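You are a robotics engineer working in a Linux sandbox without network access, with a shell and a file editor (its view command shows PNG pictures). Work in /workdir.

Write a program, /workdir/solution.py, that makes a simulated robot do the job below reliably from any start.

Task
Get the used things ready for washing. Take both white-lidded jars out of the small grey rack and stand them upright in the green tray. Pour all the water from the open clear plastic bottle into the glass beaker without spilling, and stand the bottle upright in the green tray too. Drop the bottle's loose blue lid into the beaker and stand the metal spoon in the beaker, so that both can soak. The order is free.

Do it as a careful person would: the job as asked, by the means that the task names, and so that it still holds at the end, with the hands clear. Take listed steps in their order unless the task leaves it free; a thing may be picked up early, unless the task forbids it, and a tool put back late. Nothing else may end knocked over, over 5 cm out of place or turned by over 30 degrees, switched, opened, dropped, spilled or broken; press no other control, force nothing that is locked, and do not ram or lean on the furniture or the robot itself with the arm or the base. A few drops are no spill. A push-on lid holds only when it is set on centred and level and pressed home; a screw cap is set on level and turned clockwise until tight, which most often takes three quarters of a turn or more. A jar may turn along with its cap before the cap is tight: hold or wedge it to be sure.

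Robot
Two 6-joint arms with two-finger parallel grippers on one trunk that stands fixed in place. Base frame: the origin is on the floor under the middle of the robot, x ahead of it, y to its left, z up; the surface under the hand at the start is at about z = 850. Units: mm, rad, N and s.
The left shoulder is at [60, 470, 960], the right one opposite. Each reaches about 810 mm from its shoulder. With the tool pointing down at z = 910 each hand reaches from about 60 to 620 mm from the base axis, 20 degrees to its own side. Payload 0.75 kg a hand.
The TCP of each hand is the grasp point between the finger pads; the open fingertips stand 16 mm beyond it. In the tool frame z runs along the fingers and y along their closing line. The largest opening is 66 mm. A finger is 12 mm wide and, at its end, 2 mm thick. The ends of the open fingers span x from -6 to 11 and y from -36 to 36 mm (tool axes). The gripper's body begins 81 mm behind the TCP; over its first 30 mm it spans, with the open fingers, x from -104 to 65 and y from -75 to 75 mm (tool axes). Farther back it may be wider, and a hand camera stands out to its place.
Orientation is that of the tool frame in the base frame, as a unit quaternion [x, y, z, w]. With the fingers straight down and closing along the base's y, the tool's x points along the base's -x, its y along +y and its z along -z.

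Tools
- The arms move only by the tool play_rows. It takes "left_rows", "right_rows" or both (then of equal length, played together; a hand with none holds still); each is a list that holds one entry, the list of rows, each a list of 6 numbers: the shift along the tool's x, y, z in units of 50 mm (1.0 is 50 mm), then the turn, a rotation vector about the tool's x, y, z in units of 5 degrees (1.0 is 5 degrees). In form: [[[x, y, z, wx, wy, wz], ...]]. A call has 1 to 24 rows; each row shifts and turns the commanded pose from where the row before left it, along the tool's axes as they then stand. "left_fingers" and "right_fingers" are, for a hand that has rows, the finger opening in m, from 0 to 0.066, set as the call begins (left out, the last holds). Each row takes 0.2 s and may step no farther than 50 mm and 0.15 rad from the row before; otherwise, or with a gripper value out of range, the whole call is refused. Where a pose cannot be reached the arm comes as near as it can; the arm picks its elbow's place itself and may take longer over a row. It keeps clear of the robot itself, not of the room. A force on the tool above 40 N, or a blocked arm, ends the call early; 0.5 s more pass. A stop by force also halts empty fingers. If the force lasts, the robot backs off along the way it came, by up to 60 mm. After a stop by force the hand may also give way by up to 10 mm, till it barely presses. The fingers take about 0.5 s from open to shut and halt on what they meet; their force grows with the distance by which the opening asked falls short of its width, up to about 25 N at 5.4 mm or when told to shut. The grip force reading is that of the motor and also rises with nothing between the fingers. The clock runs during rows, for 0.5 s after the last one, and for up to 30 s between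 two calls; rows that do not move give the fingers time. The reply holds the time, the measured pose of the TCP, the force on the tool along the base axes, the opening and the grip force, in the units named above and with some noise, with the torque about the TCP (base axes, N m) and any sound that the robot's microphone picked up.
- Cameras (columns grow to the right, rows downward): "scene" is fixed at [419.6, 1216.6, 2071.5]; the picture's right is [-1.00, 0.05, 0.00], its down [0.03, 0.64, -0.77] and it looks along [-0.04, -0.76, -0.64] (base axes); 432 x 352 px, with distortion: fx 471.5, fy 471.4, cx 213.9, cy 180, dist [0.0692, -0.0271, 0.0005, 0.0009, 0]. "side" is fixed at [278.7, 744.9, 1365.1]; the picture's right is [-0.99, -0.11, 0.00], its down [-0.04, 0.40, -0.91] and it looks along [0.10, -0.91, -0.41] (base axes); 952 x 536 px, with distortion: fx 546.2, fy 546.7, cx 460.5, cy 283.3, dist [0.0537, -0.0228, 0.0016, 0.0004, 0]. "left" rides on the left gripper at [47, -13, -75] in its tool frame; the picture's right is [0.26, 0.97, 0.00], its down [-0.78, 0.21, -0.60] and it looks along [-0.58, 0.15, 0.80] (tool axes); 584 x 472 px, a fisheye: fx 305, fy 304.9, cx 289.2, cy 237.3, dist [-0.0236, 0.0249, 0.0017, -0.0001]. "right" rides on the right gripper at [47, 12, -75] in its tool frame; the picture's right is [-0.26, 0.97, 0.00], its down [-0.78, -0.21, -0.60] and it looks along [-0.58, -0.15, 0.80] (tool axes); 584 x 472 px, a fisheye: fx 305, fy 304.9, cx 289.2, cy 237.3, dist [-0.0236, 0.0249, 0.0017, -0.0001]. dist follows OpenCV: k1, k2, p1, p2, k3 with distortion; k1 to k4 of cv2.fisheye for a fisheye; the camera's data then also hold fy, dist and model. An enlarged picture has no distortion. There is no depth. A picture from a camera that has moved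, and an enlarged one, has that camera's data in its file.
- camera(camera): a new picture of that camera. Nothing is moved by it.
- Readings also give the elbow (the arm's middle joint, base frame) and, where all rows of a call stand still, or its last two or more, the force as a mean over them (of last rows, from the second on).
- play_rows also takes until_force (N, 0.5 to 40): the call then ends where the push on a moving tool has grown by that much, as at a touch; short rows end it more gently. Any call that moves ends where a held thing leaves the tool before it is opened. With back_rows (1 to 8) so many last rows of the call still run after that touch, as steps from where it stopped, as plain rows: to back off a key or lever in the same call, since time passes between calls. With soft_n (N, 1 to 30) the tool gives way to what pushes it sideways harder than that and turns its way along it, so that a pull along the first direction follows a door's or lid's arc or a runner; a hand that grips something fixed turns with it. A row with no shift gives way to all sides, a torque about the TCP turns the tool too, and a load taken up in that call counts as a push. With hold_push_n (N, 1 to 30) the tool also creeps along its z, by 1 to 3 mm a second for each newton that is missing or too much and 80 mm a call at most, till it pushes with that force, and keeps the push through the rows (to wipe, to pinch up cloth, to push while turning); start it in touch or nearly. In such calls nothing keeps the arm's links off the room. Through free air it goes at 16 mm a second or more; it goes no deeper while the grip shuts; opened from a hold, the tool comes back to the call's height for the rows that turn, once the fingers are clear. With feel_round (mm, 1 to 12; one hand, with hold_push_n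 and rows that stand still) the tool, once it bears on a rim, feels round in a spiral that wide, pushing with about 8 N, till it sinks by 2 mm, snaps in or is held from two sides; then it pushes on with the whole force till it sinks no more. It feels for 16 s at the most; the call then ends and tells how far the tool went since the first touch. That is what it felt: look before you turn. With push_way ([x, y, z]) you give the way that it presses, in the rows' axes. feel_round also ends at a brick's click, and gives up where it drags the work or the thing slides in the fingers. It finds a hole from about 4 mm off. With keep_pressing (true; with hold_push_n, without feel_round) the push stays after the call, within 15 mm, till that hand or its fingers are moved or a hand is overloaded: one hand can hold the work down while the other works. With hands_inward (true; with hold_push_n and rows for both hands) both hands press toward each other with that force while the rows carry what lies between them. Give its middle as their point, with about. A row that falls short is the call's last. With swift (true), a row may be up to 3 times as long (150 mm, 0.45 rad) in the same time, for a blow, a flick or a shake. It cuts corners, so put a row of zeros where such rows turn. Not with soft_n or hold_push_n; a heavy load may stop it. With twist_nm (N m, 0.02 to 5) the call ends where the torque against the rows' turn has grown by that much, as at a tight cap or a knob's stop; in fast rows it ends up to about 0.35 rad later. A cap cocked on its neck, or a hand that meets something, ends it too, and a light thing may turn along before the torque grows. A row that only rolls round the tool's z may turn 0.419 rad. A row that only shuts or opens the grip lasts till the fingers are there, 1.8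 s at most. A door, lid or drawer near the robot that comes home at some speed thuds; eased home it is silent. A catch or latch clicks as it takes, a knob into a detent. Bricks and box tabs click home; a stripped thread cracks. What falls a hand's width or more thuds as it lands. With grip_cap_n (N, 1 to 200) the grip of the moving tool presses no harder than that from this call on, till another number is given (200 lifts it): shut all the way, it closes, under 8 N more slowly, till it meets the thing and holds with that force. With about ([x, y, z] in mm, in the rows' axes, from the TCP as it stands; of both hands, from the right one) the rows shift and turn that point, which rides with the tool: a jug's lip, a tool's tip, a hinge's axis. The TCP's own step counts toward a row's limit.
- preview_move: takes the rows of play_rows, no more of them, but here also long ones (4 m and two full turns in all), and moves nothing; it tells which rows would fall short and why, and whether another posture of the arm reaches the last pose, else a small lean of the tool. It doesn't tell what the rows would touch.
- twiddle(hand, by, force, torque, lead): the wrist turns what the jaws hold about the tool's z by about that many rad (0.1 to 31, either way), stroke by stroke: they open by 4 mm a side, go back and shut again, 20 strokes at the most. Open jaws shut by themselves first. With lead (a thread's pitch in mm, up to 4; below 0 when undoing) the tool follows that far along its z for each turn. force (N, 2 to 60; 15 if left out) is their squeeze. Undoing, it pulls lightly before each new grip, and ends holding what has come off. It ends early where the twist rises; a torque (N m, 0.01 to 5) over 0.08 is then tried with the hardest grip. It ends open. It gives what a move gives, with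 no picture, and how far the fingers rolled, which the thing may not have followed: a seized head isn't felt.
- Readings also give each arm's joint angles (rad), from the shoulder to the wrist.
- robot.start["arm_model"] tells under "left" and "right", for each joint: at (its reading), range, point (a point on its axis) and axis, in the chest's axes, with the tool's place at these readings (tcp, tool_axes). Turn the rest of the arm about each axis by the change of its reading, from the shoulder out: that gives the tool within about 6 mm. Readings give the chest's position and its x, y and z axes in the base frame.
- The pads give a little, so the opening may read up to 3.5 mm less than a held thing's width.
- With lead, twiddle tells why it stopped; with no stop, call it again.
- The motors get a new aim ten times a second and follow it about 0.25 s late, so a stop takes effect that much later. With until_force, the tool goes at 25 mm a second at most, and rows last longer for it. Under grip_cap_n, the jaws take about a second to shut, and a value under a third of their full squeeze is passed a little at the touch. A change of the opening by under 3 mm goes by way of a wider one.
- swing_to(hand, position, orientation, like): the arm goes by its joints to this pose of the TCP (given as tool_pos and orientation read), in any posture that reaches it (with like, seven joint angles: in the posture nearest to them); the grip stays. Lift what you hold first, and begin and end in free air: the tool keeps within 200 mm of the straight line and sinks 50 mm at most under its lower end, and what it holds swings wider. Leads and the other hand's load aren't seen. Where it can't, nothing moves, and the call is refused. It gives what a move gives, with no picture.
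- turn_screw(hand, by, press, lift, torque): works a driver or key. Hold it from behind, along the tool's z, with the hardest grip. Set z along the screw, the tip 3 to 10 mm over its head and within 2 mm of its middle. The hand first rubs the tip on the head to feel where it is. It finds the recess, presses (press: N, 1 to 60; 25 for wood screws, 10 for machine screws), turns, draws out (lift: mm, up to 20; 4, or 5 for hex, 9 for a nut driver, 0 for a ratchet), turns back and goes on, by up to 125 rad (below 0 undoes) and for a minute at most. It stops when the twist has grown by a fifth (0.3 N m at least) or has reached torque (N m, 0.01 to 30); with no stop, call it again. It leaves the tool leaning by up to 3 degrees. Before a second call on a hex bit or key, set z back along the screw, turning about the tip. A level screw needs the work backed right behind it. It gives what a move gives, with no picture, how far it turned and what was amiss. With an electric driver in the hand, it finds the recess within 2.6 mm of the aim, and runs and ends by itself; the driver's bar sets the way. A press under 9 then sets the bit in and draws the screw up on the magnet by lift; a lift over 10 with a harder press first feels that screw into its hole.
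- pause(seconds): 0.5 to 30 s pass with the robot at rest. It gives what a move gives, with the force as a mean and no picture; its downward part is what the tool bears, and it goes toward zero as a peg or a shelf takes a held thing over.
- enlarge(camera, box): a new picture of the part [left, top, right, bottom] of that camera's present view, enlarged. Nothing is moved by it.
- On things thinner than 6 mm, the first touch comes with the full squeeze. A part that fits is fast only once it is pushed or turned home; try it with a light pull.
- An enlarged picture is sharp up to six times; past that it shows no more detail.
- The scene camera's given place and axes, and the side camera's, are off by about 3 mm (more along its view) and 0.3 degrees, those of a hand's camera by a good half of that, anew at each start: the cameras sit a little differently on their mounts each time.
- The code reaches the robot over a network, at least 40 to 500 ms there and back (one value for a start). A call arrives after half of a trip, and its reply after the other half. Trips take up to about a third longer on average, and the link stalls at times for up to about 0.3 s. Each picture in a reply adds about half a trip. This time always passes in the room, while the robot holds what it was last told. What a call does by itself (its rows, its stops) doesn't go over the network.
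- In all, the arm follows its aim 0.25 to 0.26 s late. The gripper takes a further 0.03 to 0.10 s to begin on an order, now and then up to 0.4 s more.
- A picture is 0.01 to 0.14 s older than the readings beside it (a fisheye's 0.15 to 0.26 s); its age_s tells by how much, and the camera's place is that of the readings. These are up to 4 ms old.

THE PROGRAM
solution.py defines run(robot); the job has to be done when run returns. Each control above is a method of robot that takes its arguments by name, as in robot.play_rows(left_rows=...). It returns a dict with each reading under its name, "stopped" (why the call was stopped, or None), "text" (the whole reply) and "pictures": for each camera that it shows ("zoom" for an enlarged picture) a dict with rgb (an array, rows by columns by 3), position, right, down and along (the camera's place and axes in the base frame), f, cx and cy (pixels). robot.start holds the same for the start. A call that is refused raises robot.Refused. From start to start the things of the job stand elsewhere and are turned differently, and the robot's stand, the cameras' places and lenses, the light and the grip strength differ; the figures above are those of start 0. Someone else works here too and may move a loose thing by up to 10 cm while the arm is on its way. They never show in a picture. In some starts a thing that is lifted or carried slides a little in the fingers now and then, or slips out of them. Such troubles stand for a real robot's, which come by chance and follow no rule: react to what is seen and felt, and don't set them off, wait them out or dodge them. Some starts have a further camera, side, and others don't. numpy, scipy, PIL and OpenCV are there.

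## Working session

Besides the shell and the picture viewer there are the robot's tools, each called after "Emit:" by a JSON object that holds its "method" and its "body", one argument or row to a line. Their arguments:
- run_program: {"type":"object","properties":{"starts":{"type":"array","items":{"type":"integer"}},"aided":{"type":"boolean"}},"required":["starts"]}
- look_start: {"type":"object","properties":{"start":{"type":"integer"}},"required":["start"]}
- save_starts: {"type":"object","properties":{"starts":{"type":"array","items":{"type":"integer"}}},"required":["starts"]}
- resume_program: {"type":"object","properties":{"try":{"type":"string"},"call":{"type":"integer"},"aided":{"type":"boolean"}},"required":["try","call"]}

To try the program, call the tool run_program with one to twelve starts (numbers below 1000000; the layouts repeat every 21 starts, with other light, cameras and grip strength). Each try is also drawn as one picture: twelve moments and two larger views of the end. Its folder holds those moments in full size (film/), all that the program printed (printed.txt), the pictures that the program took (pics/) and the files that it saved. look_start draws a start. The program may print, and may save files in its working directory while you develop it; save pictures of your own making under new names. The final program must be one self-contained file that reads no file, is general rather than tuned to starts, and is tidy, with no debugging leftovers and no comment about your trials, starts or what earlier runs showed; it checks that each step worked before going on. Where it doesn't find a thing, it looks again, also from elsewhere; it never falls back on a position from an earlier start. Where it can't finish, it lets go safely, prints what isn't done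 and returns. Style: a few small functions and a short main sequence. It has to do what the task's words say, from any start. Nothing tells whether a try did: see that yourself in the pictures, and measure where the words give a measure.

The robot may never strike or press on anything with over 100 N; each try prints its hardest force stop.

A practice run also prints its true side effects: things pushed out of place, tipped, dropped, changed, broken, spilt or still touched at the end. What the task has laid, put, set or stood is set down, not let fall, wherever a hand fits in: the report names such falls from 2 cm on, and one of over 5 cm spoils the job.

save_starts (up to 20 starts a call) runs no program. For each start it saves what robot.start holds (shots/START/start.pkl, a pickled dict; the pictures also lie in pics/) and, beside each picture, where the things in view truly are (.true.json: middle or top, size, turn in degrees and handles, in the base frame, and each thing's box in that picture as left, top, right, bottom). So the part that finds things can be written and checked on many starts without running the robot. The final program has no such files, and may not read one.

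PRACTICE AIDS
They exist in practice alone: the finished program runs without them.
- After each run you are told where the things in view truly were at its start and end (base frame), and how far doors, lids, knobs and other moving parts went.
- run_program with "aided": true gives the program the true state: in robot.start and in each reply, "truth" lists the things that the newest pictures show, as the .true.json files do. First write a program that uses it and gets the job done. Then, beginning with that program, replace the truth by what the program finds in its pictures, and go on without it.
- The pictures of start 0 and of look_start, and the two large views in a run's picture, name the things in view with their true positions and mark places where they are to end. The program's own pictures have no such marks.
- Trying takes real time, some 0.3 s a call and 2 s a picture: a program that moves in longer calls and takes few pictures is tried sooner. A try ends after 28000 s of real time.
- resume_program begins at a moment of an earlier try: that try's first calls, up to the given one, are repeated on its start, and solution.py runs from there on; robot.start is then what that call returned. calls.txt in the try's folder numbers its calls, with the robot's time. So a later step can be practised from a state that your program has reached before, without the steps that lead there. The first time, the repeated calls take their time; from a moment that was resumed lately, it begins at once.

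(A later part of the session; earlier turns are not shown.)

```bash
cd /workdir/dev && cat p3_things.py p4_arm.py
```

```text
# ------------------------------------------------------------------------------------ things

def strokes(*lines):
    """Points every few millimetres on the lines, and points just ahead of them."""
    lines = [np.array(line, float) for line in lines]
    points = np.vstack([(line[1:] + line[:-1]) / 2 for line in lines])
    steps = np.vstack([np.diff(line, axis=0) for line in lines])
    return points, points + 0.3 * steps / length(steps)[:, None]


def ring(radius, height, count, span=360, centre=(0, 0), squash=1.0):
    """A level arc; x points to the camera, so that a half ring is the near one."""
    angles = np.linspace(-span / 2, span / 2, count + 1) * DEG
    radius /= np.cos(span * DEG / count / 2)
    return np.c_[centre[0] + radius * np.cos(angles), centre[1] + squash * radius * np.sin(angles),
                 np.full(count + 1, height)]


def sides(start, end, count):
    """A line and its mirror image."""
    line = np.linspace(start, end, count + 1)
    return line, line * [1, -1, 1]


def border(long, wide, height, count, corner):
    """The straight parts of a rounded rectangle."""
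    return (*sides((corner - long, wide, height), (long - corner, wide, height), count * 3 // 2),
            *(np.linspace((x, corner - wide, height), (x, wide - corner, height), count + 1) for x in (-long, long)))


class Kind:
    """What a thing looks like and how much room it takes. Its origin is the middle of its foot."""

    def __init__(self, size, lines, headings=0, wall=None, skin=None, tint=None, enough=0.4):
        self.size = np.array(size, float)      # half length, half width, height
        self.outline = strokes(*lines)
        self.headings = headings               # through how many degrees it looks different
        self.wall = wall                       # how thick its wall is, if things go into it
        self.skin, self.tint = skin, tint      # points on it, and a test of their colour
        self.enough = enough                   # the match at which it counts as seen
        self.middle = self.outline[0].mean(0) * Z
        angles = np.arange(8) * np.pi / 4
        rim = np.c_[np.cos(angles), np.sin(angles), np.zeros(8)]
        self.hull = np.vstack([rim, rim + Z / 2, rim + Z]) * self.size


FLANKS = [ring(16.3, 94, 8), *sides((0, 25.3, 4), (0, 25.3, 68), 12), *sides((-3, 24, 73), (-3, 17, 84), 3)]
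BOTTLE = Kind((25.5, 25.5, 94), [*FLANKS, ring(25, 1.5, 12, 170), ring(24, 38, 16)], enough=0.3)
EMPTY_BOTTLE = Kind(BOTTLE.size, [*FLANKS, ring(24.7, 1.5, 20)], enough=0.3)
BEAKER = Kind((36, 36, 95), [ring(34.7, 94, 36), ring(33.5, 1, 6, 150), *sides((0, 33.7, 4), (0, 33.7, 88), 9)],
              wall=3)
JAR = Kind((18.3, 18.3, 52), [ring(17.7, 51.5, 24), ring(18, 43, 8, 160), *sides((0, 16.7, 18), (0, 17.2, 50), 4)],
           skin=ring(10, 52, 5), tint=lambda r, g, b: (r > 0.72 * g) & (r > 0.7 * b) & (g > 110))
LID = Kind((19, 19, 11), [ring(18.6, 10.6, 20), ring(19, 0.5, 10, 170)],
           skin=ring(11, 11, 5), tint=lambda r, g, b: (b > 1.3 * r) & (b > 1.15 * g))
SPOON = Kind((70, 15, 14), [ring(23, 8, 26, 320, (47.6, 0), 0.6), *sides((-66, 4.2, 2), (-45, 4, 3.5), 3),
                            *sides((-45, 4, 3.5), (20, 1.5, 14), 8)], 360, enough=0.45)
TRAY = Kind((105, 70, 25), border(104, 69, 24.5, 8, 14), 180, wall=7,
            skin=grid((-80, -40, 0, 40, 80), (-45, 0, 45), [20]), tint=lambda r, g, b: (g > 1.2 * r) & (g > b))
RACK = Kind((66, 43, 13), [*border(66.3, 43, 12.6, 4, 6),
                           *(ring(18, 12.6, 6, 360, centre) for centre in grid((-40, 0, 40), (-19, 19)))], 180,
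            skin=grid((-58, -20, 20, 58), (-38, 0, 38), [13]), tint=lambda r, g, b: r + g + b < 500, enough=0.35)


class Thing:
    """A thing of the job. Its pose is None while it is not known, and while it is held."""

    def __init__(self, name, kind, pose=None):
        self.name, self.kind, self.pose = name, kind, pose
        self.mark, self.done = None, False

    def margin(self, points):
        """How far the points lie inside its outline, seen from above."""
        corner = 6 if self.kind.headings else self.kind.size[0]
        flat = np.abs((points - origin(self.pose)) @ self.pose[:3, :2]) - self.kind.size[:2] + corner
        return corner - length(np.maximum(flat, 0)) - np.minimum(flat.max(-1), 0)

    def distance(self, points):
        """How far the points are from it; negative inside."""
        inside = self.margin(points)
        side = np.maximum(-inside, inside - self.kind.wall) if self.kind.wall else -inside
        above = points[..., 2] - self.pose[2, 3] - self.kind.size[2]
        return np.hypot(np.maximum(side, 0), np.maximum(above, 0)) + np.minimum(np.maximum(side, above), 0)


def fit(view, kind, poses_at, spans, step, weigh=None):
    """The best pose and its match, coarse to fine. poses_at makes poses of values within the spans (mm)."""
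    values = grid(*[np.linspace(-span, span, int(np.ceil(span / step)) * 2 + 1) for span in spans])
    around = grid(*[(-1, 0, 1) if span else [0] for span in spans])
    for keep in (150, 30, 8, 3, 1):
        poses = poses_at(values)
        scores = view.match(kind, view.facing(kind, poses), max(0.6 * step, 0.5))
        best = np.argsort(-scores * (weigh(values, poses) if weigh else 1))[:keep]
        step /= 2
        values = np.unique((values[best, None] + step * around).reshape(-1, len(spans)).round(4), axis=0)
    return poses[best[0]], scores[best[0]]


def search(view, kind, guess, reach, depth=0.0, swivel=np.pi, others=()):
    """The pose within reach of the guess, and clear of the others, where such a thing fits best, and its match.

    It is looked for at the guess's height or, with a depth, that far along the line of sight too.
    """
    sight = origin(guess - view.frame) + kind.middle
    axes = attitude(bearing(sight), -np.arcsin(sight[2] / length(sight)))[:3, :3].T * [[1], [1], [3]] if depth else np.eye(3)
    lever = kind.size[0] / 1.6

    def clear(_, poses):
        return np.prod([other.distance(origin(poses) + kind.middle) > kind.size[1] - 8 for other in others], 0)

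    return fit(view, kind, lambda v: shift(v[:, :3] @ axes) @ guess @ turn(Z, v[:, 3] / lever),
               [*np.broadcast_to(reach, 2), depth / 3, min(swivel, kind.headings * DEG / 2) * lever],
               np.clip(np.max(reach) / 6, 2.0, 5.0 if kind.headings else 3.0), clear)


# -------------------------------------------------------------------------------------- arms

UPPER_ARM, FOREARM, TOOL = np.array([59.6, 0.0, 300.0]), 300.0, 199.8
# Spread of an arm's errors: joint zeros, sag, tilt and shift of its foot, place of its camera.
ERROR_SPREAD = np.r_[DEG * np.array([1.5, 1.2, 1.2, 4, 1.5, 3, 0.6, 0.6, 1.2, 1.2]), 8, 8, 6, 1.5, 1.5, 2]
# By how much a joint's aim has to lead it against friction, going down and going up.
FRICTION = np.array([[-0.003, -0.030, -0.011, -0.005, -0.008, -0.005],
                     [0.003, 0.009, 0.007, 0.005, 0.003, 0.007]])


def block(*spans):
    return grid(*[np.linspace(low, high, int((high - low) / 26) + 2) for low, high in spans])


def fingers(opening):
    """Points on each of the two fingers, in the tool frame."""
    tip, root = grid((-6, 0, 7), (0, 2), [16]), grid((-26, 0, 26), (0, 28), [-55])
    finger = np.linspace(tip, root, 6).reshape(-1, 3) + opening / 2 * Y
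    return finger, finger * [1, -1, 1]


# The rest of the hand: the fingers' rail, the motors, the camera, and the bracket across from it.
HAND = np.vstack([block((-24, 24), (-75, 75), (-102, -81)), block((-40, 20), (-25, 25), (-180, -110)),
                  block((40, 64), (-22, 22), (-102, -76)), block((-112, -62), (-21, 21), (-148, -100))])


class Arm:
    """One arm. Joint angles are those that its motors read, poses are where the hand truly is."""

    def __init__(self, robot, name):
        model = robot.start["arm_model"][name]
        self.robot, self.name = robot, name
        self.shoulder = np.add(model["point"][1], robot.start["chest position"])
        self.mirror = np.sign(model["axis"][0][2])
        self.limits = np.delete(model["range"], 2, 0).T
        self.errors = np.zeros(len(ERROR_SPREAD))
        self.extra_friction = np.zeros((2, 6))
        self.sightings = []
        self.held = self.grip = None       # what the hand holds, and the hand's pose in that thing's frame
        self.read(robot.start)
        self.aim = self.joints
        self.camera = robot.start["pictures"][name]
        self.mount = inverse(self.links(self.joints)[1]) @ camera_frame(self.camera)

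    def read(self, reply):
        self.joints = np.delete(reply[f"{self.name}_joint angles"], 2)
        self.width, self.squeeze = reply[f"{self.name}_width"], reply[f"{self.name}_finger_force"]

    def links(self, q):
        """Poses of the elbow and of the tool for an arm without errors."""
        m = self.mirror
        elbow = (shift(self.shoulder) @ turn(Z, m * q[..., 0]) @ turn(Y, q[..., 1])
                 @ shift(UPPER_ARM) @ turn(Y, q[..., 2]))
        wrist = turn(Z, m * q[..., 3]) @ turn(Y, q[..., 4]) @ turn(Z, m * q[..., 5])
        return elbow, elbow @ shift(FOREARM * Z) @ wrist @ shift(TOOL * Z)

    @staticmethod
    def load(q):
        """Gravity's torque on the shoulder and on the elbow, about 1 at a usual reach."""
        lean = q[..., 1] + q[..., 2]
        elbow = np.sin(lean) + 0.23 * np.sin(lean + q[..., 4] * np.cos(q[..., 3]))
        return np.stack([0.86 * np.sin(q[..., 1] + 0.2) + 0.6 * elbow, elbow], -1)

    def offsets(self, q, errors):
        sag = np.zeros(np.shape(q))
        sag[..., 1:3] = self.load(q) * errors[6:8]
        return errors[:6] + sag

    def foot(self, errors):
        return shift(self.shoulder + errors[10:13]) @ turn(np.r_[errors[8:10], 0]) @ shift(-self.shoulder)

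    def pose(self, q=None, errors=None):
        q = self.joints if q is None else q
        errors = self.errors if errors is None else errors
        return self.foot(errors) @ self.links(q + self.offsets(q, errors))[1]

    def camera_pose(self, q, errors):
        return self.pose(q, errors) @ shift(errors[13:16]) @ self.mount

    def calibrated(self):
        """Whether its camera has seen enough of the things, from two postures at least."""
        return len(self.sightings) >= 5 and len({tuple(sighting[0]) for sighting in self.sightings}) >= 2

    def cargo(self):
        return placed(inverse(self.grip), self.held.kind.hull)

    def body(self, q, opening):
        """Points on the hand and along the forearm, and how thick the arm is round them."""
        hand = np.vstack([*fingers(opening), HAND])
        forearm = placed(self.links(q)[0], np.outer([300, 250, 200, 150], Z))
        return np.concatenate([placed(self.pose(q), hand), forearm], -2), np.r_[np.zeros(len(hand)), [45] * 4]

    def strain(self, q):
        """What each series of joint angles costs; infinite if the arm cannot go through it."""
        room = np.minimum(q - self.limits[0], self.limits[1] - q).min(-1)
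        elbow, wrist = q[..., 2], np.abs(q[..., 4])
        cost = (30 * np.maximum(0.35 - room, 0) ** 2 + 6 * np.maximum(1.1 - elbow, 0) ** 2
                + 10 * np.maximum(0.6 - wrist, 0) ** 2 + 0.2 * q[..., 3] ** 2 + 0.05 * q[..., 5] ** 2)
        smooth = (np.abs(np.diff(q, axis=-2)) < 0.6).all((-1, -2))
        return np.where(((room > 0.08) & (elbow > 0.55) & (wrist > 0.2)).all(-1) & smooth, cost.max(-1), np.inf)

    def view(self, camera):
        """The hand camera's view, seen from the tool frame, without what the fingers and their load hide."""
        view = View(camera, layers(camera["rgb"]))
        rows, columns = np.indices(view.clear.shape[:2])
        view.clear[np.hypot(columns - camera["cx"], rows - camera["cy"]) > 1.04 * camera["f"]] = 0
        view.frame = self.mount
        for finger in fingers(self.width - 3):
            view.hide(np.vstack([finger + X, finger[-6:] * [1, 1.2, 1.45]]))
        if self.held:
            view.hide(self.cargo())
        return view

    def picture(self):
        self.read(self.robot.pause(seconds=0.5))
        view = self.view(self.robot.camera(camera=self.name)["pictures"][self.name])
        view.frame = self.camera_pose(self.joints, self.errors)
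        return view

    def solve(self, pose, flip):
        """Joint angles for the pose, with the wrist bent down (flip 1) or up (-1); NaN if too far."""
        pose = inverse(self.foot(self.errors)) @ pose
        wrist = origin(pose) - TOOL * pose[..., :3, 2] - self.shoulder
        upper, crank = length(UPPER_ARM), np.arctan2(UPPER_ARM[0], UPPER_ARM[2])
        cosine = (length(wrist) ** 2 - upper ** 2 - FOREARM ** 2) / (2 * upper * FOREARM)
        bend = np.arccos(np.where(np.abs(cosine) < 1, cosine, np.nan))
        lean = (np.arctan2(length(wrist[..., :2]), wrist[..., 2])
                - np.arctan2(FOREARM * np.sin(bend), upper + FOREARM * np.cos(bend)))
        rest = turn(Y, -lean - bend) @ turn(Z, -bearing(wrist)) @ pose
        q = np.stack([self.mirror * bearing(wrist), lean - crank, bend + crank,
                      self.mirror * np.arctan2(flip * rest[..., 1, 2], flip * rest[..., 0, 2]),
                      flip * np.arccos(np.clip(rest[..., 2, 2], -1, 1)),
                      self.mirror * np.arctan2(flip * rest[..., 2, 1], -flip * rest[..., 2, 0])], -1)
        return wrap(q - self.offsets(q, self.errors))

    def friction(self, q):
        lead = FRICTION.copy()
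        lead[0, 1] *= max(self.load(q)[0], 0.3)
        return lead + self.extra_friction

    def timed(self, path, speed):
        """One set of joint angles for each row, starting and ending softly."""
        tools = self.links(path)[1]
        steps = inverse(tools[:-1]) @ tools[1:]
        rows = np.max([length(origin(steps)) / 32, length(rotation_vector(steps)) / 0.1,
                       np.abs(np.diff(path, axis=0)).max(1) / 0.14], 0) / speed
        rows = np.r_[0, np.cumsum(rows)]
        count = int(rows[-1]) + 3
        pace = np.cumsum(np.minimum(np.minimum(np.arange(count), np.arange(count)[::-1]) + 1, 3))
        return np.stack([np.interp(pace / pace[-1] * rows[-1], rows, joint) for joint in path.T], -1)

    def play(self, aims, opening=None):
        """Command the joint angles row by row; returns why the robot stopped, if it did."""
        options = {} if opening is None else {f"{self.name}_fingers": opening / 1000}
        for first in range(0, len(aims), 24):
            part = aims[first:first + 24]
            tools = self.links(np.vstack([self.aim, part]))[1]
            steps = inverse(tools[:-1]) @ tools[1:]
            rows = np.hstack([origin(steps) / 50, rotation_vector(steps) / (5 * DEG)])
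            reply = self.robot.play_rows(**{f"{self.name}_rows": [rows.tolist()]}, **options)
            self.read(reply)
            self.aim = self.joints if reply["stopped"] else part[-1]
            if reply["stopped"]:
                return reply["stopped"]
        return None

    def follow(self, path, speed=1.0, opening=None):
        """Go through the joint angles, with each joint's aim leading it by its friction."""
        start, way = self.joints, np.zeros(6, int)
        lead, last, aims = self.aim - start, start, []
        wanted = lead.copy()
        path = self.timed(np.vstack([start, path]), speed)
        for q in np.vstack([path, path[-1]]):
            moving = np.abs(q - last) > 0.002
            way = np.where(moving, np.sign(q - last), way)
            last = np.where(moving, q, last)
            down, up = self.friction(q)
            wanted = np.where(way > 0, up, np.where(way < 0, down, wanted))
            lead = lead + np.clip(wanted - lead, -0.015, 0.015)
            aims.append(q + lead)
        stopped = self.play(np.array(aims), opening)
        if not stopped:
            miss = np.clip(path[-1] - self.joints, -0.01, 0.01)
            self.extra_friction += 0.7 * miss * [way < 0, way > 0]
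        return stopped

    def settle(self, q):
        """Correct what friction has left of the way to the joint angles."""
        for _ in range(2):
            if length(origin(self.pose(q) - self.pose())) > 3:
                self.follow(q[None])

    def anchor(self):
        """Command the present aim as an absolute pose, since rows only add to the last command."""
        tool = self.links(self.aim)[1]
        self.read(self.robot.swing_to(hand=self.name, position=origin(tool).tolist(),
                                      orientation=Rotation.from_matrix(tool[:3, :3]).as_quat().tolist(),
                                      like=np.insert(self.aim, 2, 0).tolist()))

    def relax(self):
        """Stop pressing on whatever the hand has met."""
        self.play(self.joints[None])

    def open(self, opening):
        self.play(self.aim[None], opening)
```

```bash
cd /workdir/dev && cat p5_map.py p6_moves.py
```

```text
# --------------------------------------------------------------------------------------- map

# The fixed equipment, as boxes from the rack's place: control panel, cell, crucibles, mixer, dispenser.
EQUIPMENT = np.array([[[177, -730, 120], [400, -475, 290]], [[150, -705, 140], [400, -605, 270]], [[310, -2000, 0], [900, 2000, 900]],
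                      [[240, -2000, 0], [900, -440, 900]], [[240, 140, 0], [900, 2000, 900]],
                      [[75, -725, 0], [155, -595, 45]], [[-55, -1100, 0], [400, -790, 170]],
                      [[110, 170, 0], [400, 480, 230]]], float)
STAND = np.array([[[-2000, -2000, 0], [2000, 2000, BENCH - 8]], [[-2000, -2000, 0], [190, 2000, BENCH + 45]]])


class Map:
    """Where the things are. Each place at which a thing has stood is a mark for calibrating the arms."""

    def __init__(self, robot):
        self.robot, self.arms = robot, [Arm(robot, "left"), Arm(robot, "right")]
        self.things = [Thing("tray", TRAY), Thing("rack", RACK), Thing("beaker", BEAKER), Thing("lid", LID),
                       Thing("first jar", JAR), Thing("second jar", JAR), Thing("bottle", BOTTLE), Thing("spoon", SPOON)]
        self.tray, self.rack, self.beaker, self.lid, *self.jars, self.bottle, self.spoon = self.things
        self.boxes, self.view = STAND, None
        self.marks = np.zeros((0, 3))      # the middles of the things, as first given
        self.spreads = np.zeros(0)         # how far off these may be
        self.fixes = np.zeros((0, 2))      # by how many spreads they were found to be off

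    def standing(self, *but):
        return [thing for thing in self.things if thing.pose is not None and thing not in but]

    def holder(self, thing):
        return next((arm for arm in self.arms if arm.held is thing), None)

    def gaps(self, points, thickness, *but):
        """For each obstacle, how near the points (... x n x 3) come to it."""
        x, y, z = np.ascontiguousarray(np.moveaxis(points, -1, 0), np.float32)
        boxes = [np.maximum.reduce([abs(v - (a + b) / 2) - (b - a) / 2 for v, a, b in zip((x, y, z), *box.tolist())])
                 for box in self.boxes]
        return (np.stack(boxes + [thing.distance(points) for thing in self.standing(*but)], -2) - thickness).min(-1)

    def put(self, thing, pose, spread):
        thing.pose, thing.mark = pose, len(self.marks)
        self.marks = np.vstack([self.marks, origin(pose) + thing.kind.middle])
        self.spreads = np.r_[self.spreads, spread]
        self.fixes = np.vstack([self.fixes, [0, 0]])
        if thing is self.rack and len(self.boxes) == len(STAND):
            self.boxes = np.vstack([STAND, EQUIPMENT + origin(pose)])

    def places(self, fixes):
        return self.marks + np.c_[fixes * self.spreads[:, None], np.zeros(len(fixes))]

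    def grounded(self, thing, pose, view):
        """The pose, slid along the line of sight until the thing stands on what is under it."""
        ray = origin(pose - view.frame) + thing.kind.middle
        holders = [holder for holder in self.standing(thing) if holder in (self.tray, self.rack)]
        floor = BENCH + 4 * any(holder.margin(origin(pose)) > 10 for holder in holders)
        place = origin(pose) + ray * (floor - pose[2, 3]) / ray[2]
        return shift(place) @ turn(Z, bearing(pose[:3, 0]) if thing.kind.headings else 0)

    def seek(self, thing, view, centre, reach, spread):
        """Search the view widely for the thing, and put it where it is found."""
        pose, score = search(view, thing.kind, shift([*centre[:2], BENCH + 2]), reach, others=self.standing(thing))
        trace('  seek', thing, score, pose, view)
        if score > thing.kind.enough + 0.05:
            self.put(thing, self.grounded(thing, pose, view), spread)
        return score > thing.kind.enough + 0.05

    def survey(self):
        """Look with the scene camera for the things whose places are not known."""
        view = scene_view(self.robot, grid(*WORK_AREA.T, [BENCH, BENCH + 100]), 1.0)
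        for thing in self.things:
            if thing.pose is None and not thing.done and not self.holder(thing):
                self.seek(thing, view, WORK_AREA.mean(0), (WORK_AREA[1] - WORK_AREA[0]) / 2, 1.5)

    def adjust(self):
        """Fit the arms' errors and the marks to all that the hand cameras have seen."""
        arms = [arm for arm in self.arms if arm.sightings]
        if not arms:
            return
        tables = [[np.array(column) for column in zip(*arm.sightings)] for arm in arms]
        split = len(arms) * len(ERROR_SPREAD)

        def misses(x):
            places, out = self.places(x[split:].reshape(-1, 2)), [x]
            for arm, errors, (q, mark, seen, weight) in zip(arms, x[:split].reshape(len(arms), -1), tables):
                camera = arm.camera_pose(q, errors * ERROR_SPREAD)
                out.append(((placed(inverse(camera), places[mark, None]) - seen[:, None]) @ weight).ravel())
            return np.concatenate(out)

        x = np.concatenate([arm.errors / ERROR_SPREAD for arm in arms] + [self.fixes.ravel()])
        x = least_squares(misses, x, loss="soft_l1", f_scale=1.5, ftol=1e-3, max_nfev=15).x
        for arm, errors in zip(arms, x[:split].reshape(len(arms), -1)):
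            arm.errors = errors * ERROR_SPREAD
        self.fixes = x[split:].reshape(-1, 2)
        for thing in self.standing():
            place = self.places(self.fixes)[thing.mark] - thing.kind.middle
            thing.pose = shift(place - origin(thing.pose)) @ thing.pose

    def in_sight(self, view):
        return [thing for thing in self.standing()
                if view.away(thing.pose) < 520 and view.shown(thing.kind, thing.pose) > 0.6]

    def calibrate(self, arm, view):
        """Measure the things that are where they should be; returns their poses in the camera's frame."""
        seen = {}
        for thing in self.in_sight(view):
            away = view.away(thing.pose)
            pose, score = search(view, thing.kind, thing.pose, 4 + 0.015 * away, 0.05 * away, 4 * DEG)
            trace('  see', thing, score, pose, view)
            if score > thing.kind.enough:
                seen[thing] = inverse(view.frame) @ pose
                middle = placed(seen[thing], thing.kind.middle[None])[0]
                along = np.outer(middle, middle) / (middle @ middle)
                weight = ((np.eye(3) - along) / (0.5 + 0.003 * away)
                          + along / (away * (0.004 + 0.0015 * away / thing.kind.size[1])))
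                arm.sightings.append((arm.joints, thing.mark, middle, weight))
        self.adjust()
        view.frame = arm.camera_pose(arm.joints, arm.errors)
        return seen

    def look(self, arm):
        """Look with the arm's camera, improve its calibration, follow what has moved; returns the things seen."""
        view = self.view = arm.picture()
        if not arm.calibrated():
            earlier = list(arm.sightings)
            view.align(self.standing(), 1.5 * DEG, 6)
            view.align(self.standing(), 0.5 * DEG, 3)
            self.calibrate(arm, view)
            arm.sightings = earlier
        seen = self.calibrate(arm, view)
        if not arm.calibrated():
            return list(seen)
        for thing, local in seen.items():
            pose, away = self.grounded(thing, view.frame @ local, view), view.away(thing.pose)
            if away < 300 and length(origin(pose - thing.pose)) > 2 + 0.015 * away:
                self.put(thing, pose, 4)
            elif away < 300:
                thing.pose = shift(origin(thing.pose)) @ turn(Z, bearing(pose[:3, 0]))
        missing = [thing for thing in self.in_sight(view) if thing not in seen and view.away(thing.pose) < 380]
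        return list(seen) + [thing for thing in missing if self.seek(thing, view, origin(thing.pose), 115, 4)]


# ------------------------------------------------------------------------------------- moves

OPEN = 66.0
HEADINGS = np.arange(0, 360, 12) * DEG


class Move:
    """A series of poses of a hand, the posture in which its arm takes them, and what that costs."""

    def __init__(self, arm, poses=None, flip=1, cost=np.inf):
        self.arm, self.poses, self.flip, self.cost = arm, poses, flip, cost

    def path(self):
        path = np.nan if self.poses is None else self.arm.solve(self.poses, self.flip)
        if np.isnan(path).any():
            raise Failed(f"the {self.arm.name} arm does not get there")
        return path


def crowding(gaps):
    """What it costs to come this near to the obstacles."""
    return np.where(gaps.min(-1) > 2, (np.maximum(25 - gaps, 0) ** 2).sum(-1) / 80, np.inf)


def choose(world, arm, moves, opening, ignore=(), cost=0.0):
    """The best of the moves (n x k poses of the hand) by posture, clearance and the given cost."""
    paths = np.array([arm.solve(moves, 1), arm.solve(moves, -1)])
    strains = arm.strain(paths) + 0.15 * np.nan_to_num(length(paths[:, :, 0] - arm.joints))
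    best, flips, costs = Move(arm), strains.argmin(0), strains.min(0) + cost
    for batch in np.array_split(np.argsort(costs), len(costs) // 12 + 1):
        batch = batch[costs[batch] < best.cost - 0.5]
        if not len(batch):
            break
        total = costs[batch] + crowding(world.gaps(*arm.body(paths[flips[batch], batch], opening), *ignore).min(1))
        if total.min() < best.cost:
            index = batch[np.argmin(total)]
            best = Move(arm, moves[index], 1 - 2 * flips[index], total.min())
    return best


def holds(arm, thing):
    width = 2 * thing.kind.size[1]
    return arm.squeeze > 5 and (1 < arm.width < 14 if thing.kind is SPOON else width - 9 < arm.width < width + 4)


def go(arm, path, speed=1.0, opening=None):
    stopped = arm.follow(path, speed, opening)
    if arm.held and not holds(arm, arm.held):
        raise Failed(f"the {arm.held.name} slipped out of the fingers")
    if stopped:
        raise Failed(f"the {arm.name} arm was stopped ({stopped})")


def travel(world, arm, goal):
    """Go to the joint angles by the joints, rising and drawing in as far as it takes to keep clear."""
    ways = []
    for rise, draw in grid((0, 0.12, 0.25, 0.4, 0.6), (0, 0.7, 1.4)):
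        detour = rise * np.array([0, -1, draw, 0, 0, 0])
        corners = np.clip([arm.joints, arm.joints + detour, goal + detour, goal], *arm.limits)
        ways.append(np.vstack([np.linspace(corners[i], corners[i + 1], count) for i, count in enumerate((5, 36, 5))]))
    ways = np.array(ways)
    tools, gaps = arm.pose(ways), world.gaps(*arm.body(ways, arm.width))
    costs = length(np.diff(origin(tools), axis=1)).sum(1) / 200
    if arm.held:
        gaps = np.minimum(gaps, world.gaps(placed(tools, arm.cargo()), 0))
    if arm.held is world.bottle:
        costs += 40 * np.maximum(0.93 - (tools @ inverse(arm.grip))[..., 2, 2].min(1), 0)
    nearest = np.minimum(gaps[:, 0], gaps[:, -1])
    costs += crowding(gaps.min(1) + np.maximum(5 - nearest, 0))
    if costs.min() == np.inf:
        raise Failed(f"the {arm.name} arm has no clear way")
    go(arm, ways[np.argmin(costs)], 0.8 if arm.held else 1.0)


def park(world, arm):
    """Move the hand out to its own side, where it hides nothing."""
    side = np.sign(arm.shoulder[1])
    pose = shift(arm.shoulder + [15, side * 340, 190]) @ attitude(side * np.pi / 2, np.pi / 2)
    if length(origin(arm.pose() - pose)) > 40:
        travel(world, arm, arm.solve(pose, 1))
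        arm.anchor()


def take_over(world, arm):
    for other in world.arms:
        if other is not arm:
            park(world, other)


def look_at(world, arm, point, pitch, things=()):
    """Look at the point from about this pitch, with the things in sight; returns the things seen."""
    heading, tilt, aside, back = grid(HEADINGS, np.arange(25, 111, 12) * DEG, (-0.6, -0.3, 0, 0.3, 0.6), (130, 190, 260)).T
    poses = shift(point) @ attitude(heading, tilt) @ shift(-back[:, None] * (Z - 0.25 * X + np.outer(aside, Y)))
    view = arm.view(arm.camera)
    hidden = sum(1 - view.shown(thing.kind, inverse(poses) @ thing.pose) for thing in things)
    cost = ((tilt - pitch) / 0.2) ** 2 + np.abs(back - 190) / 100 + np.abs(aside) + 8 * hidden
    move = choose(world, arm, poses[:, None], arm.width, cost=cost)
    if move.cost == np.inf:
        return []
    take_over(world, arm)
    travel(world, arm, move.path()[0])
    return world.look(arm)


def prepare(world, arm):
    """Calibrate the arm by looking at the things nearest to it, steeply and slantwise."""
    things = sorted(world.standing(), key=lambda thing: length(origin(thing.pose) - arm.shoulder))
    for group, pitch in ((things[:4], 85), (things[1:6], 55), (things[:3], 65), (things[2:], 75)):
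        if group and not arm.calibrated():
            look_at(world, arm, np.mean([origin(thing.pose) for thing in group], 0), pitch * DEG, group)


def approaches(poses, grip):
    """For each pose of a thing: the hand comes along its fingers to the grip, and lifts it."""
    hands = (poses @ grip)[:, None]
    return np.concatenate([hands @ shift(np.outer([-90, -60, -30, 0], Z)), shift(np.outer([20, 45], Z)) @ hands], 1)


def spun(poses):
    """Each pose of a round thing at every heading."""
    return (shift(origin(poses)).reshape(-1, 1, 4, 4) @ turn(Z, HEADINGS)).reshape(-1, 4, 4)
```

```bash
cd /workdir/dev && cat p7_job.py debug.py build.sh
```

```text
# ------------------------------------------------------------------------------ pick and place

def gripped_at(point, pitches, tips=False, rolls=(0,)):
    """Poses of a hand that has the point between its pads, or its fingertips down at it."""
    return [shift(np.add(point, 7 * np.cos(pitch) * tips * Z)) @ attitude(0, pitch, roll) @ shift(-16 * tips * Z)
            for pitch, roll in grid(pitches, rolls) * DEG]


GRIPS = {JAR: gripped_at((0, 0, 46), (28, 40, 52, 66, 80)),
         BOTTLE: gripped_at((0, 0, 42), (25, 32, 40)) + gripped_at((0, 0, 52), [20]),
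         EMPTY_BOTTLE: gripped_at((0, 0, 42), (25, 32, 40)) + gripped_at((0, 0, 52), [20]),
         LID: gripped_at((0, 0, 0), (90, 75, 60), tips=True),
         SPOON: gripped_at((-34, 0, 0), (45, 58, 70, 82), tips=True, rolls=(0, 180))
         + gripped_at((-46, 0, 0), (78, 90), tips=True, rolls=(0, 180))}
PRESS = {JAR: 0, BOTTLE: 0, EMPTY_BOTTLE: 0, LID: 0, SPOON: 2}      # how far into the bench the soft arm aims the fingertips
HAND_OVER = 12.0                                   # what it costs to pass a thing on by way of the bench


def locate(world, thing):
    """Find the thing if its place is not known: with the scene camera, then with the hands."""
    if thing.pose is None:
        take_over(world, None)
        world.survey()
    for point in grid((370, 560), (190, 10, -170, -350), [BENCH]):
        if thing.pose is None:
            arm = min(world.arms, key=lambda arm: length(arm.shoulder - point))
            prepare(world, arm)
            look_at(world, arm, point, 70 * DEG)
            world.seek(thing, world.view, point, 130, 4)
    if thing.pose is None:
        raise Failed(f"the {thing.name} is not to be seen")


def confirm(world, arm, thing):
    """See where the thing is now, with the hand that holds something else."""
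    locate(world, thing)
    pitch = 60 * DEG if arm.held is world.spoon else np.arcsin(-arm.grip[2, 2])
    if thing not in look_at(world, arm, origin(thing.pose) + thing.kind.middle, pitch, [thing]):
        thing.pose = None
        locate(world, thing)


def ways_to_take(world, thing):
    """Each arm's best approach for each grip, with that grip. The spoon turns as askew fingers shut."""
    if world.holder(thing):
        return [(Move(world.holder(thing), cost=0), world.holder(thing).grip)]
    skews = np.array([0, -12, 12]) * DEG
    poses = thing.pose @ shift(-40 * X) @ turn(Z, skews) @ shift(40 * X) if thing.kind is SPOON else spun(thing.pose)
    ways = [(choose(world, arm, approaches(shift(-PRESS[thing.kind] * Z) @ poses, grip), OPEN, [thing],
                    12 * np.abs(skews) if thing.kind is SPOON else 0), grip)
            for arm in world.arms for grip in GRIPS[thing.kind]]
    return sorted(ways, key=lambda way: way[0].cost)


def plan_pick(world, thing, later):
    """The approach and the grip that cost least, together with what is to be done with the thing later."""
    least, best = np.inf, None
    for move, grip in ways_to_take(world, thing):
        cost = move.cost + later(move.arm, grip) if move.cost < least else np.inf
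        if cost < least:
            least, best = cost, (move, grip)
    if not best:
        raise Failed(f"there is no way to take the {thing.name}")
    trace('plan', thing, least, *best)
    return best


def pick(world, thing, later):
    """Take the thing up, once the hand has seen it from close by; returns the arm that holds it."""
    for _ in range(6):
        if world.holder(thing):
            return world.holder(thing)
        locate(world, thing)
        prepare(world, plan_pick(world, thing, later)[0].arm)
        (move, grip), planned = plan_pick(world, thing, later), thing.pose
        take_over(world, move.arm)
        travel(world, move.arm, move.path()[0])
        if thing not in world.look(move.arm):
            thing.pose = None
        elif length(origin(thing.pose - planned)) < 12:
            move.poses = thing.pose @ inverse(planned) @ move.poses
            grasp(thing, move, grip)
    raise Failed(f"the {thing.name} is not where it is seen from afar")


def grasp(thing, move, grip):
    arm, path = move.arm, move.path()
    go(arm, path[:4], 0.5, min(2 * thing.kind.size[1] + 24, OPEN) if thing.kind is not SPOON else 36)
    trace('reach', thing, arm, path[3])
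    if thing.kind in (LID, SPOON):
        arm.relax()
    else:
        arm.settle(path[3])
    arm.open(0)
    trace('grasp', thing, arm, path[3])
    if not holds(arm, thing):
        arm.open(OPEN)
        go(arm, path[2::-1], 0.5)
        raise Failed(f"the fingers missed the {thing.name}")
    arm.held, arm.grip, thing.pose = thing, grip, None
    go(arm, path[4:], 0.4)


def plan_stand(world, arm, grip, thing, spots, cost=0.0):
    """The best way to stand the thing on one of the spots."""
    cost = cost + crowding(world.gaps(spots[:, None] + thing.kind.hull, 8, thing, world.tray)[:, 1:])
    if cost.min() == np.inf:
        return Move(arm)
    moves = approaches(spun(shift(spots[cost < np.inf] - 4 * Z)), grip)
    return choose(world, arm, moves, 2 * thing.kind.size[1] + 14, [thing], np.repeat(cost[cost < np.inf], len(HEADINGS)))


def plan_bench(world, arm):
    """The best way to stand what the arm holds on the open bench, in good reach of the other arm."""
    spots = grid(np.arange(330, 540, 35), np.arange(-280, 290, 35), [BENCH])
    spots = spots[world.tray.margin(spots) < -60]
    return plan_stand(world, arm, arm.grip, arm.held, spots, np.abs(length(spots - arm.shoulder * [1, -1, 1]) - 520) / 40)


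def stand(world, move):
    """Set what the hand holds down by the move, let go, draw back, and see that it stands."""
    arm, thing, path = move.arm, move.arm.held, move.path()
    travel(world, arm, path[-1])
    go(arm, path[4:2:-1], 0.3)
    trace('stand', thing, arm, path[3])
    arm.relax()
    arm.held = None
    arm.open(min(arm.width + 16, OPEN))
    world.put(thing, shift(origin(move.poses[3] @ inverse(arm.grip)) + 4 * Z), 4)
    go(arm, path[2::-1], 0.5)
    arm.open(OPEN)
    if thing not in world.look(arm):
        thing.pose = None
        raise Failed(f"the {thing.name} is not seen standing")


# -------------------------------------------------------------------------------------- tray

def tray_spots(world, thing, count):
    long, wide = TRAY.size[:2] - TRAY.wall - thing.kind.size[0] - 14
    return placed(world.tray.pose, grid(np.linspace(-long, long, 2 * count - 1), np.linspace(-wide, wide, count), [4]))


def allot(world, first):
    """The spot, in the tray's frame, where the first thing leaves the best room for those that follow."""
    choices = []
    for thing in [first] + [jar for jar in world.standing(first) if jar.kind is JAR and not jar.done]:
        ways, options = ways_to_take(world, thing), []
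        for spot in tray_spots(world, thing, 3):
            cost, move = min(((min(take.cost, HAND_OVER), plan_stand(world, take.arm, grip, thing, spot[None]))
                              for take, grip in ways), key=lambda pair: pair[0] + pair[1].cost)
            hand = move.arm.body(move.path(), OPEN - 14)[0].reshape(-1, 3) if move.cost < np.inf else spot
            options.append((min(cost + move.cost, 50), Thing(thing.name, thing.kind, shift(spot)),
                            np.vstack([hand, spot + thing.kind.hull * 1.4])))
        choices.append(options)

    def total(choice):
        return sum(option[0] for option in choice) + sum(
            min(crowding(one[1].distance(other[2]).min(keepdims=True)), 50) for one, other in combinations(choice, 2))

    return origin(inverse(world.tray.pose) @ min(product(*choices), key=total)[0][1].pose)


def plan_tray(world, arm, grip, thing, spot):
    """The best way to stand the thing in the tray, near its allotted spot."""
    spots = tray_spots(world, thing, 5)
    return plan_stand(world, arm, grip, thing, spots, length(spots - placed(world.tray.pose, spot[None])) / 4)


def stand_in_tray(world, thing):
    """Stand the thing in the tray; the other arm takes it over from the bench if that one reaches better."""
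    for patience in (HAND_OVER, 3 * HAND_OVER, 100, 100):
        locate(world, world.tray)
        if not world.holder(thing):
            locate(world, thing)
            if world.tray.margin(origin(thing.pose)) > thing.kind.size[0]:
                thing.done = True
                return
        spot = allot(world, thing)
        arm = pick(world, thing, lambda arm, grip: min(plan_tray(world, arm, grip, thing, spot).cost, patience))
        confirm(world, arm, world.tray)
        move = plan_tray(world, arm, arm.grip, thing, spot)
        trace('tray', move.cost, spot)
        stand(world, move if move.cost < patience else plan_bench(world, arm))
    raise Failed(f"no arm gets the {thing.name} to the tray")


# ------------------------------------------------------------------------------------ beaker

LIP = np.array([16.3, 0, 94])
TILTS = np.linspace(0, 135, 19)
LIP_OVER_RIM = np.interp(TILTS, (0, 30, 45, 60, 75, 90, 110), (115, 92, 66, 46, 32, 24, 20))


def plan_pour(world, arm, grip):
    """The best way to tip the bottle over the beaker, with its lip just inside the near rim."""
    way, spin = grid(HEADINGS, np.array([-90, -75, -60, -45, 45, 60, 75, 90]) * DEG).T[..., None]
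    lips = shift(np.outer(LIP_OVER_RIM + BEAKER.size[2], Z) - 10 * X) @ turn(Y, TILTS * DEG) @ shift(-LIP)
    return choose(world, arm, world.beaker.pose @ turn(Z, way) @ lips @ turn(Z, spin) @ grip, 51, [world.bottle])


def pour(world, bottle):
    spot = allot(world, bottle)
    arm = pick(world, bottle, lambda arm, grip: plan_pour(world, arm, grip).cost
               + min(plan_tray(world, arm, grip, bottle, spot).cost, HAND_OVER))
    confirm(world, arm, world.beaker)
    path = plan_pour(world, arm, arm.grip).path()
    travel(world, arm, path[0])
    go(arm, path[TILTS < 65], 0.7)
    trace('pour', bottle, arm, path[8])
    go(arm, path[TILTS > 65], 0.6)
    world.robot.pause(seconds=3)
    trace('pour', bottle, arm, path[18])
    go(arm, path[::-1], 0.8)
    bottle.kind = EMPTY_BOTTLE


def plan_drop(world, arm, grip):
    return choose(world, arm, approaches(spun(shift((BEAKER.size[2] + 4) * Z) @ world.beaker.pose), grip), 52, [world.lid])


def drop_in_beaker(world, lid):
    arm = pick(world, lid, lambda arm, grip: plan_drop(world, arm, grip).cost)
    confirm(world, arm, world.beaker)
    path = plan_drop(world, arm, arm.grip).path()
    travel(world, arm, path[-1])
    go(arm, path[4:2:-1], 0.4)
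    trace('drop', lid, arm, path[3])
    arm.held = None
    arm.open(52)
    lid.done = True
    go(arm, path[2::-1], 0.5)
    arm.open(OPEN)
    world.look(arm)


def plan_dip(world, arm, grip):
    """The best way to lower the spoon, bowl first, to the bottom of the beaker, and to draw back from it."""
    heading, lean = grid(HEADINGS, np.array([-10, 0, 10]) * DEG).T
    spoons = world.beaker.pose @ shift(56 * Z) @ turn(Z, heading) @ turn(Y, np.pi / 2 + lean) @ shift([-25, 0, -7])
    down = spoons[:, None] @ shift(np.outer([-115, -85, -55, -25, 0], X)) @ grip
    moves = np.concatenate([down, down[:, -1:] @ shift(np.outer([-35, -70], Z))], 1)
    return choose(world, arm, moves, 24, [world.spoon], 3 * np.abs(lean))


def stand_in_beaker(world, spoon):
    arm = pick(world, spoon, lambda arm, grip: plan_dip(world, arm, grip).cost)
    confirm(world, arm, world.beaker)
    path = plan_dip(world, arm, arm.grip).path()
    travel(world, arm, path[0])
    trace('dip', spoon, arm, path[0])
    go(arm, path[1:5], 0.35)
    trace('dip', spoon, arm, path[4])
    arm.held = None
    arm.open(24)
    spoon.done = True
    go(arm, path[5:], 0.4)
    arm.open(OPEN)
    world.look(arm)


# --------------------------------------------------------------------------------------- job

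def recover(world):
    """After a mishap: forget what has left the fingers, and lift the hands off the bench."""
    for arm in world.arms:
        if not (arm.held and holds(arm, arm.held)):
            arm.held = None
            arm.open(OPEN)
        if arm.pose()[2, 3] < BENCH + 130:
            arm.follow(arm.joints[None] - [0, 0.17, 0, 0, 0, 0], 0.5)


def attempt(world, task, step, thing):
    """Do a step of the job, and try again after a mishap."""
    for _ in range(4):
        try:
            return step(world, thing)
        except (Failed, world.robot.Refused) as error:
            print(f"Trouble with: {task}: {error}")
            trace('trouble')
            recover(world)
    print(f"Not done: {task}")


def run(robot):
    world = Map(robot)
    trace('world', world)
    for arm in world.arms:
        arm.anchor()
    for thing in world.things:
        attempt(world, f"find the {thing.name}", locate, thing)
    attempt(world, "pour the water into the beaker", pour, world.bottle)
    for thing in (world.bottle, *world.jars):
        attempt(world, f"stand the {thing.name} in the tray", stand_in_tray, thing)
    attempt(world, "drop the lid into the beaker", drop_in_beaker, world.lid)
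    attempt(world, "stand the spoon in the beaker", stand_in_beaker, world.spoon)
    take_over(world, None)


# ---- practice only
import pickle, time, traceback
np.set_printoptions(suppress=True, linewidth=250, precision=1)
LOG = dict(events=[], calls=[]); DBG = {}
TN = {'tray': ['jar tray'], 'beaker': ['lab beaker'], 'lid': ['water bottle lid'], 'bottle': ['rinse water bottle'], 'spoon': ['powder spoon'],
      'first jar': ['slurry jar', 'sample jar'], 'second jar': ['slurry jar', 'sample jar']}
TRUE = {}
def note(*a):
    LOG.setdefault('lines', []).append('%5.1f ' % DBG.get('t', 0) + ' '.join(str(x) for x in a))
class Rec:
    def __init__(self, robot): self._r = robot; self.start = robot.start; self.Refused = robot.Refused; LOG['start'] = robot.start
    def __getattr__(self, name):
        def call(**k):
            r = getattr(self._r, name)(**k); DBG['t'] = r.get('t', DBG.get('t')); DBG['n'] = DBG.get('n', 0) + 1
            LOG['calls'].append((name, k, r))
            if 't' in r: DBG['last'] = r
            if r.get('stopped'): note('STOP call', DBG['n'], name, r['stopped'])
            for line in r['text'].split('\n'):
                if 'sound' in line.lower() or 'heard' in line.lower(): note('SOUND', line[:200])
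            for t in r.get('truth') or []:
                if t['name'] in sum(TN.values(), []) and t.get('centre', t.get('top'))[0] < 720:
                    c = np.array(t.get('centre', t.get('top')))
                    if t['name'] in TRUE and length((c - TRUE[t['name']][0])[:2]) > 2.5 and c[2] < 905: note('  TRUE moved call', DBG['n'], t['name'], TRUE[t['name']][0], '->', c, 'tilt', t.get('tilt'))
                    TRUE[t['name']] = c, t
            W = DBG.get('world')
            for arm in (W.arms if W and 't' in r else []):
                if arm.held:
                    q = np.delete(r[arm.name + '_joint angles'], 2); P = arm.pose(q) @ inverse(arm.grip); mid = placed(P, np.array([[0, 0, {'spoon': 7, 'lid': 5.5, 'bottle': 47}.get(arm.held.name, 24)]]))[0]
                    xs = [x for x in r.get('truth') or [] if x['name'] in TN[arm.held.name] and x['centre'][0] < 720]
                    if xs:
                        x = min(xs, key=lambda x: length(x['centre'] - mid)); d = (x['centre'] - DBG.get('off', 0) - mid) @ arm.pose(q)[:3, :3]; dt = x.get('tilt', 0) - np.arccos(P[2, 2].clip(-1, 1)) / DEG
                        old = DBG.get('inhand')
                        if old is None or old[0] is not arm.held or length(d - old[1]) > 4 or abs(dt - old[2]) > 5:
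                            note('     in hand', arm.held.name, 'call', DBG['n'], d, 'tilt off %.0f' % dt, 'w', r[arm.name + '_width'], 'z', x['centre'][2]); DBG['inhand'] = arm.held, d, dt
            return r
        return call
def trace(tag, *a):
    W = DBG.get('world')
    if tag == 'world': DBG['world'] = a[0]
    elif tag in ('  see', '  seek') and a[1] > -9:
        t, sc, P, view = a
        off = '' if t.pose is None else 'lat %.1f dep %.1f' % (length(np.cross(origin(P - view.frame), origin(t.pose - view.frame))) / view.away(P), view.away(P) - view.away(t.pose))
        note(tag, t.name, '%.2f' % sc, 'd%.0f' % view.away(P), off, origin(P) if tag == '  seek' else '')
        LOG['events'].append((tag, DBG['n'], t.name, sc, P, view.frame.copy()))
    elif tag == 'plan':
        t, cost, m, g = a; note('plan', t.name, m.arm.name, 'cost %.1f' % cost, 'pitch %.0f' % (np.arcsin(-g[2, 2]) / DEG), 'h %.0f' % g[2, 3], 'flip', m.flip)
    elif tag in ('reach', 'grasp', 'stand', 'pour', 'drop', 'dip'):
        t, arm, q = a; E = inverse(arm.pose(q)) @ arm.pose()
        note(tag, t.name, 'call', DBG['n'], 'at', origin(arm.pose(q)), 'miss', origin(arm.pose() - arm.pose(q)), 'rot %.1f' % (length(rotation_vector(E)) / DEG), 'w', arm.width, 'F', DBG['last'][arm.name + '_contact_force'], 'q', q)
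        LOG['events'].append((tag, DBG['n'], t.name, arm.name, arm.pose(), arm.grip))
        if tag != 'reach' and SHOTS and 'side' in W.robot.start['pictures']:
            cam = W.robot.start['pictures']['side']; c = to_pixels(cam, placed(inverse(camera_frame(cam)), origin(arm.pose())[None] - 30 * Z))[0]
            h = 150 * cam['f'] / length(origin(arm.pose()) - cam['position']); c = np.clip(c, [h * 1.4, h * 0.8], np.array(cam['rgb'].shape[1::-1]) - [h * 1.4 + 1, h * 0.8 + 1])
            r = W.robot.enlarge(camera='side', box=[int(v) for v in (c[0] - h * 1.4, c[1] - h * 0.8, c[0] + h * 1.4, c[1] + h * 0.8)])
            LOG['events'].append(('shot', DBG['n'], tag + ' ' + t.name))
    else: note(tag, *a)
_look = Map.look
def look(self, arm, *a, **k):
    note('look', arm.name, 'call', DBG['n'] + 2, origin(arm.pose()), 'held', arm.held and arm.held.name)
    out = _look(self, arm, *a, **k)
    LOG['events'].append(('look', DBG['n'], arm.name, self.view.frame.copy(), {t.name: t.pose for t in self.things}, arm.held and arm.held.name, arm.grip, [t.name for t in out]))
    offs = [TRUE[TN[t.name][0]][0][:2] - origin(t.pose)[:2] for t in self.standing() if t.name in ('tray', 'beaker', 'lid', 'bottle', 'spoon') and TN[t.name][0] in TRUE]
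    if offs: DBG['off'] = np.r_[np.median(offs, 0), 0]
    note('  errors', arm.errors[:10] / DEG, arm.errors[10:])
    return out
Map.look = look
_run = run
_print = print
def print(*a): note('PRINT', *a); _print('%.0f' % DBG.get('t', 0), *a)
def run(robot):
    t0 = time.time()
    try: _run(Rec(robot))
    except Exception: _print(traceback.format_exc())
    _print('robot time %.0f, real %.0f, calls %d' % (DBG.get('t', 0), time.time() - t0, DBG['n']))
    open('trace.txt', 'w').write('\n'.join(LOG.get('lines', [])))
    pickle.dump(LOG, open('log.pkl', 'wb'))
#!/bin/sh
# build.sh debug [shots] | final
cd /workdir/dev
if [ "$1" = final ]; then cat p[0-9]_*.py | grep -v '^ *trace(' > ../solution.py
else cat p[0-9]_*.py debug.py > ../solution.py; echo "SHOTS = ${2:-0}" >> ../solution.py; fi
python3 -c "compile(open('/workdir/solution.py').read(),'s','exec')"; wc -l ../solution.py
```

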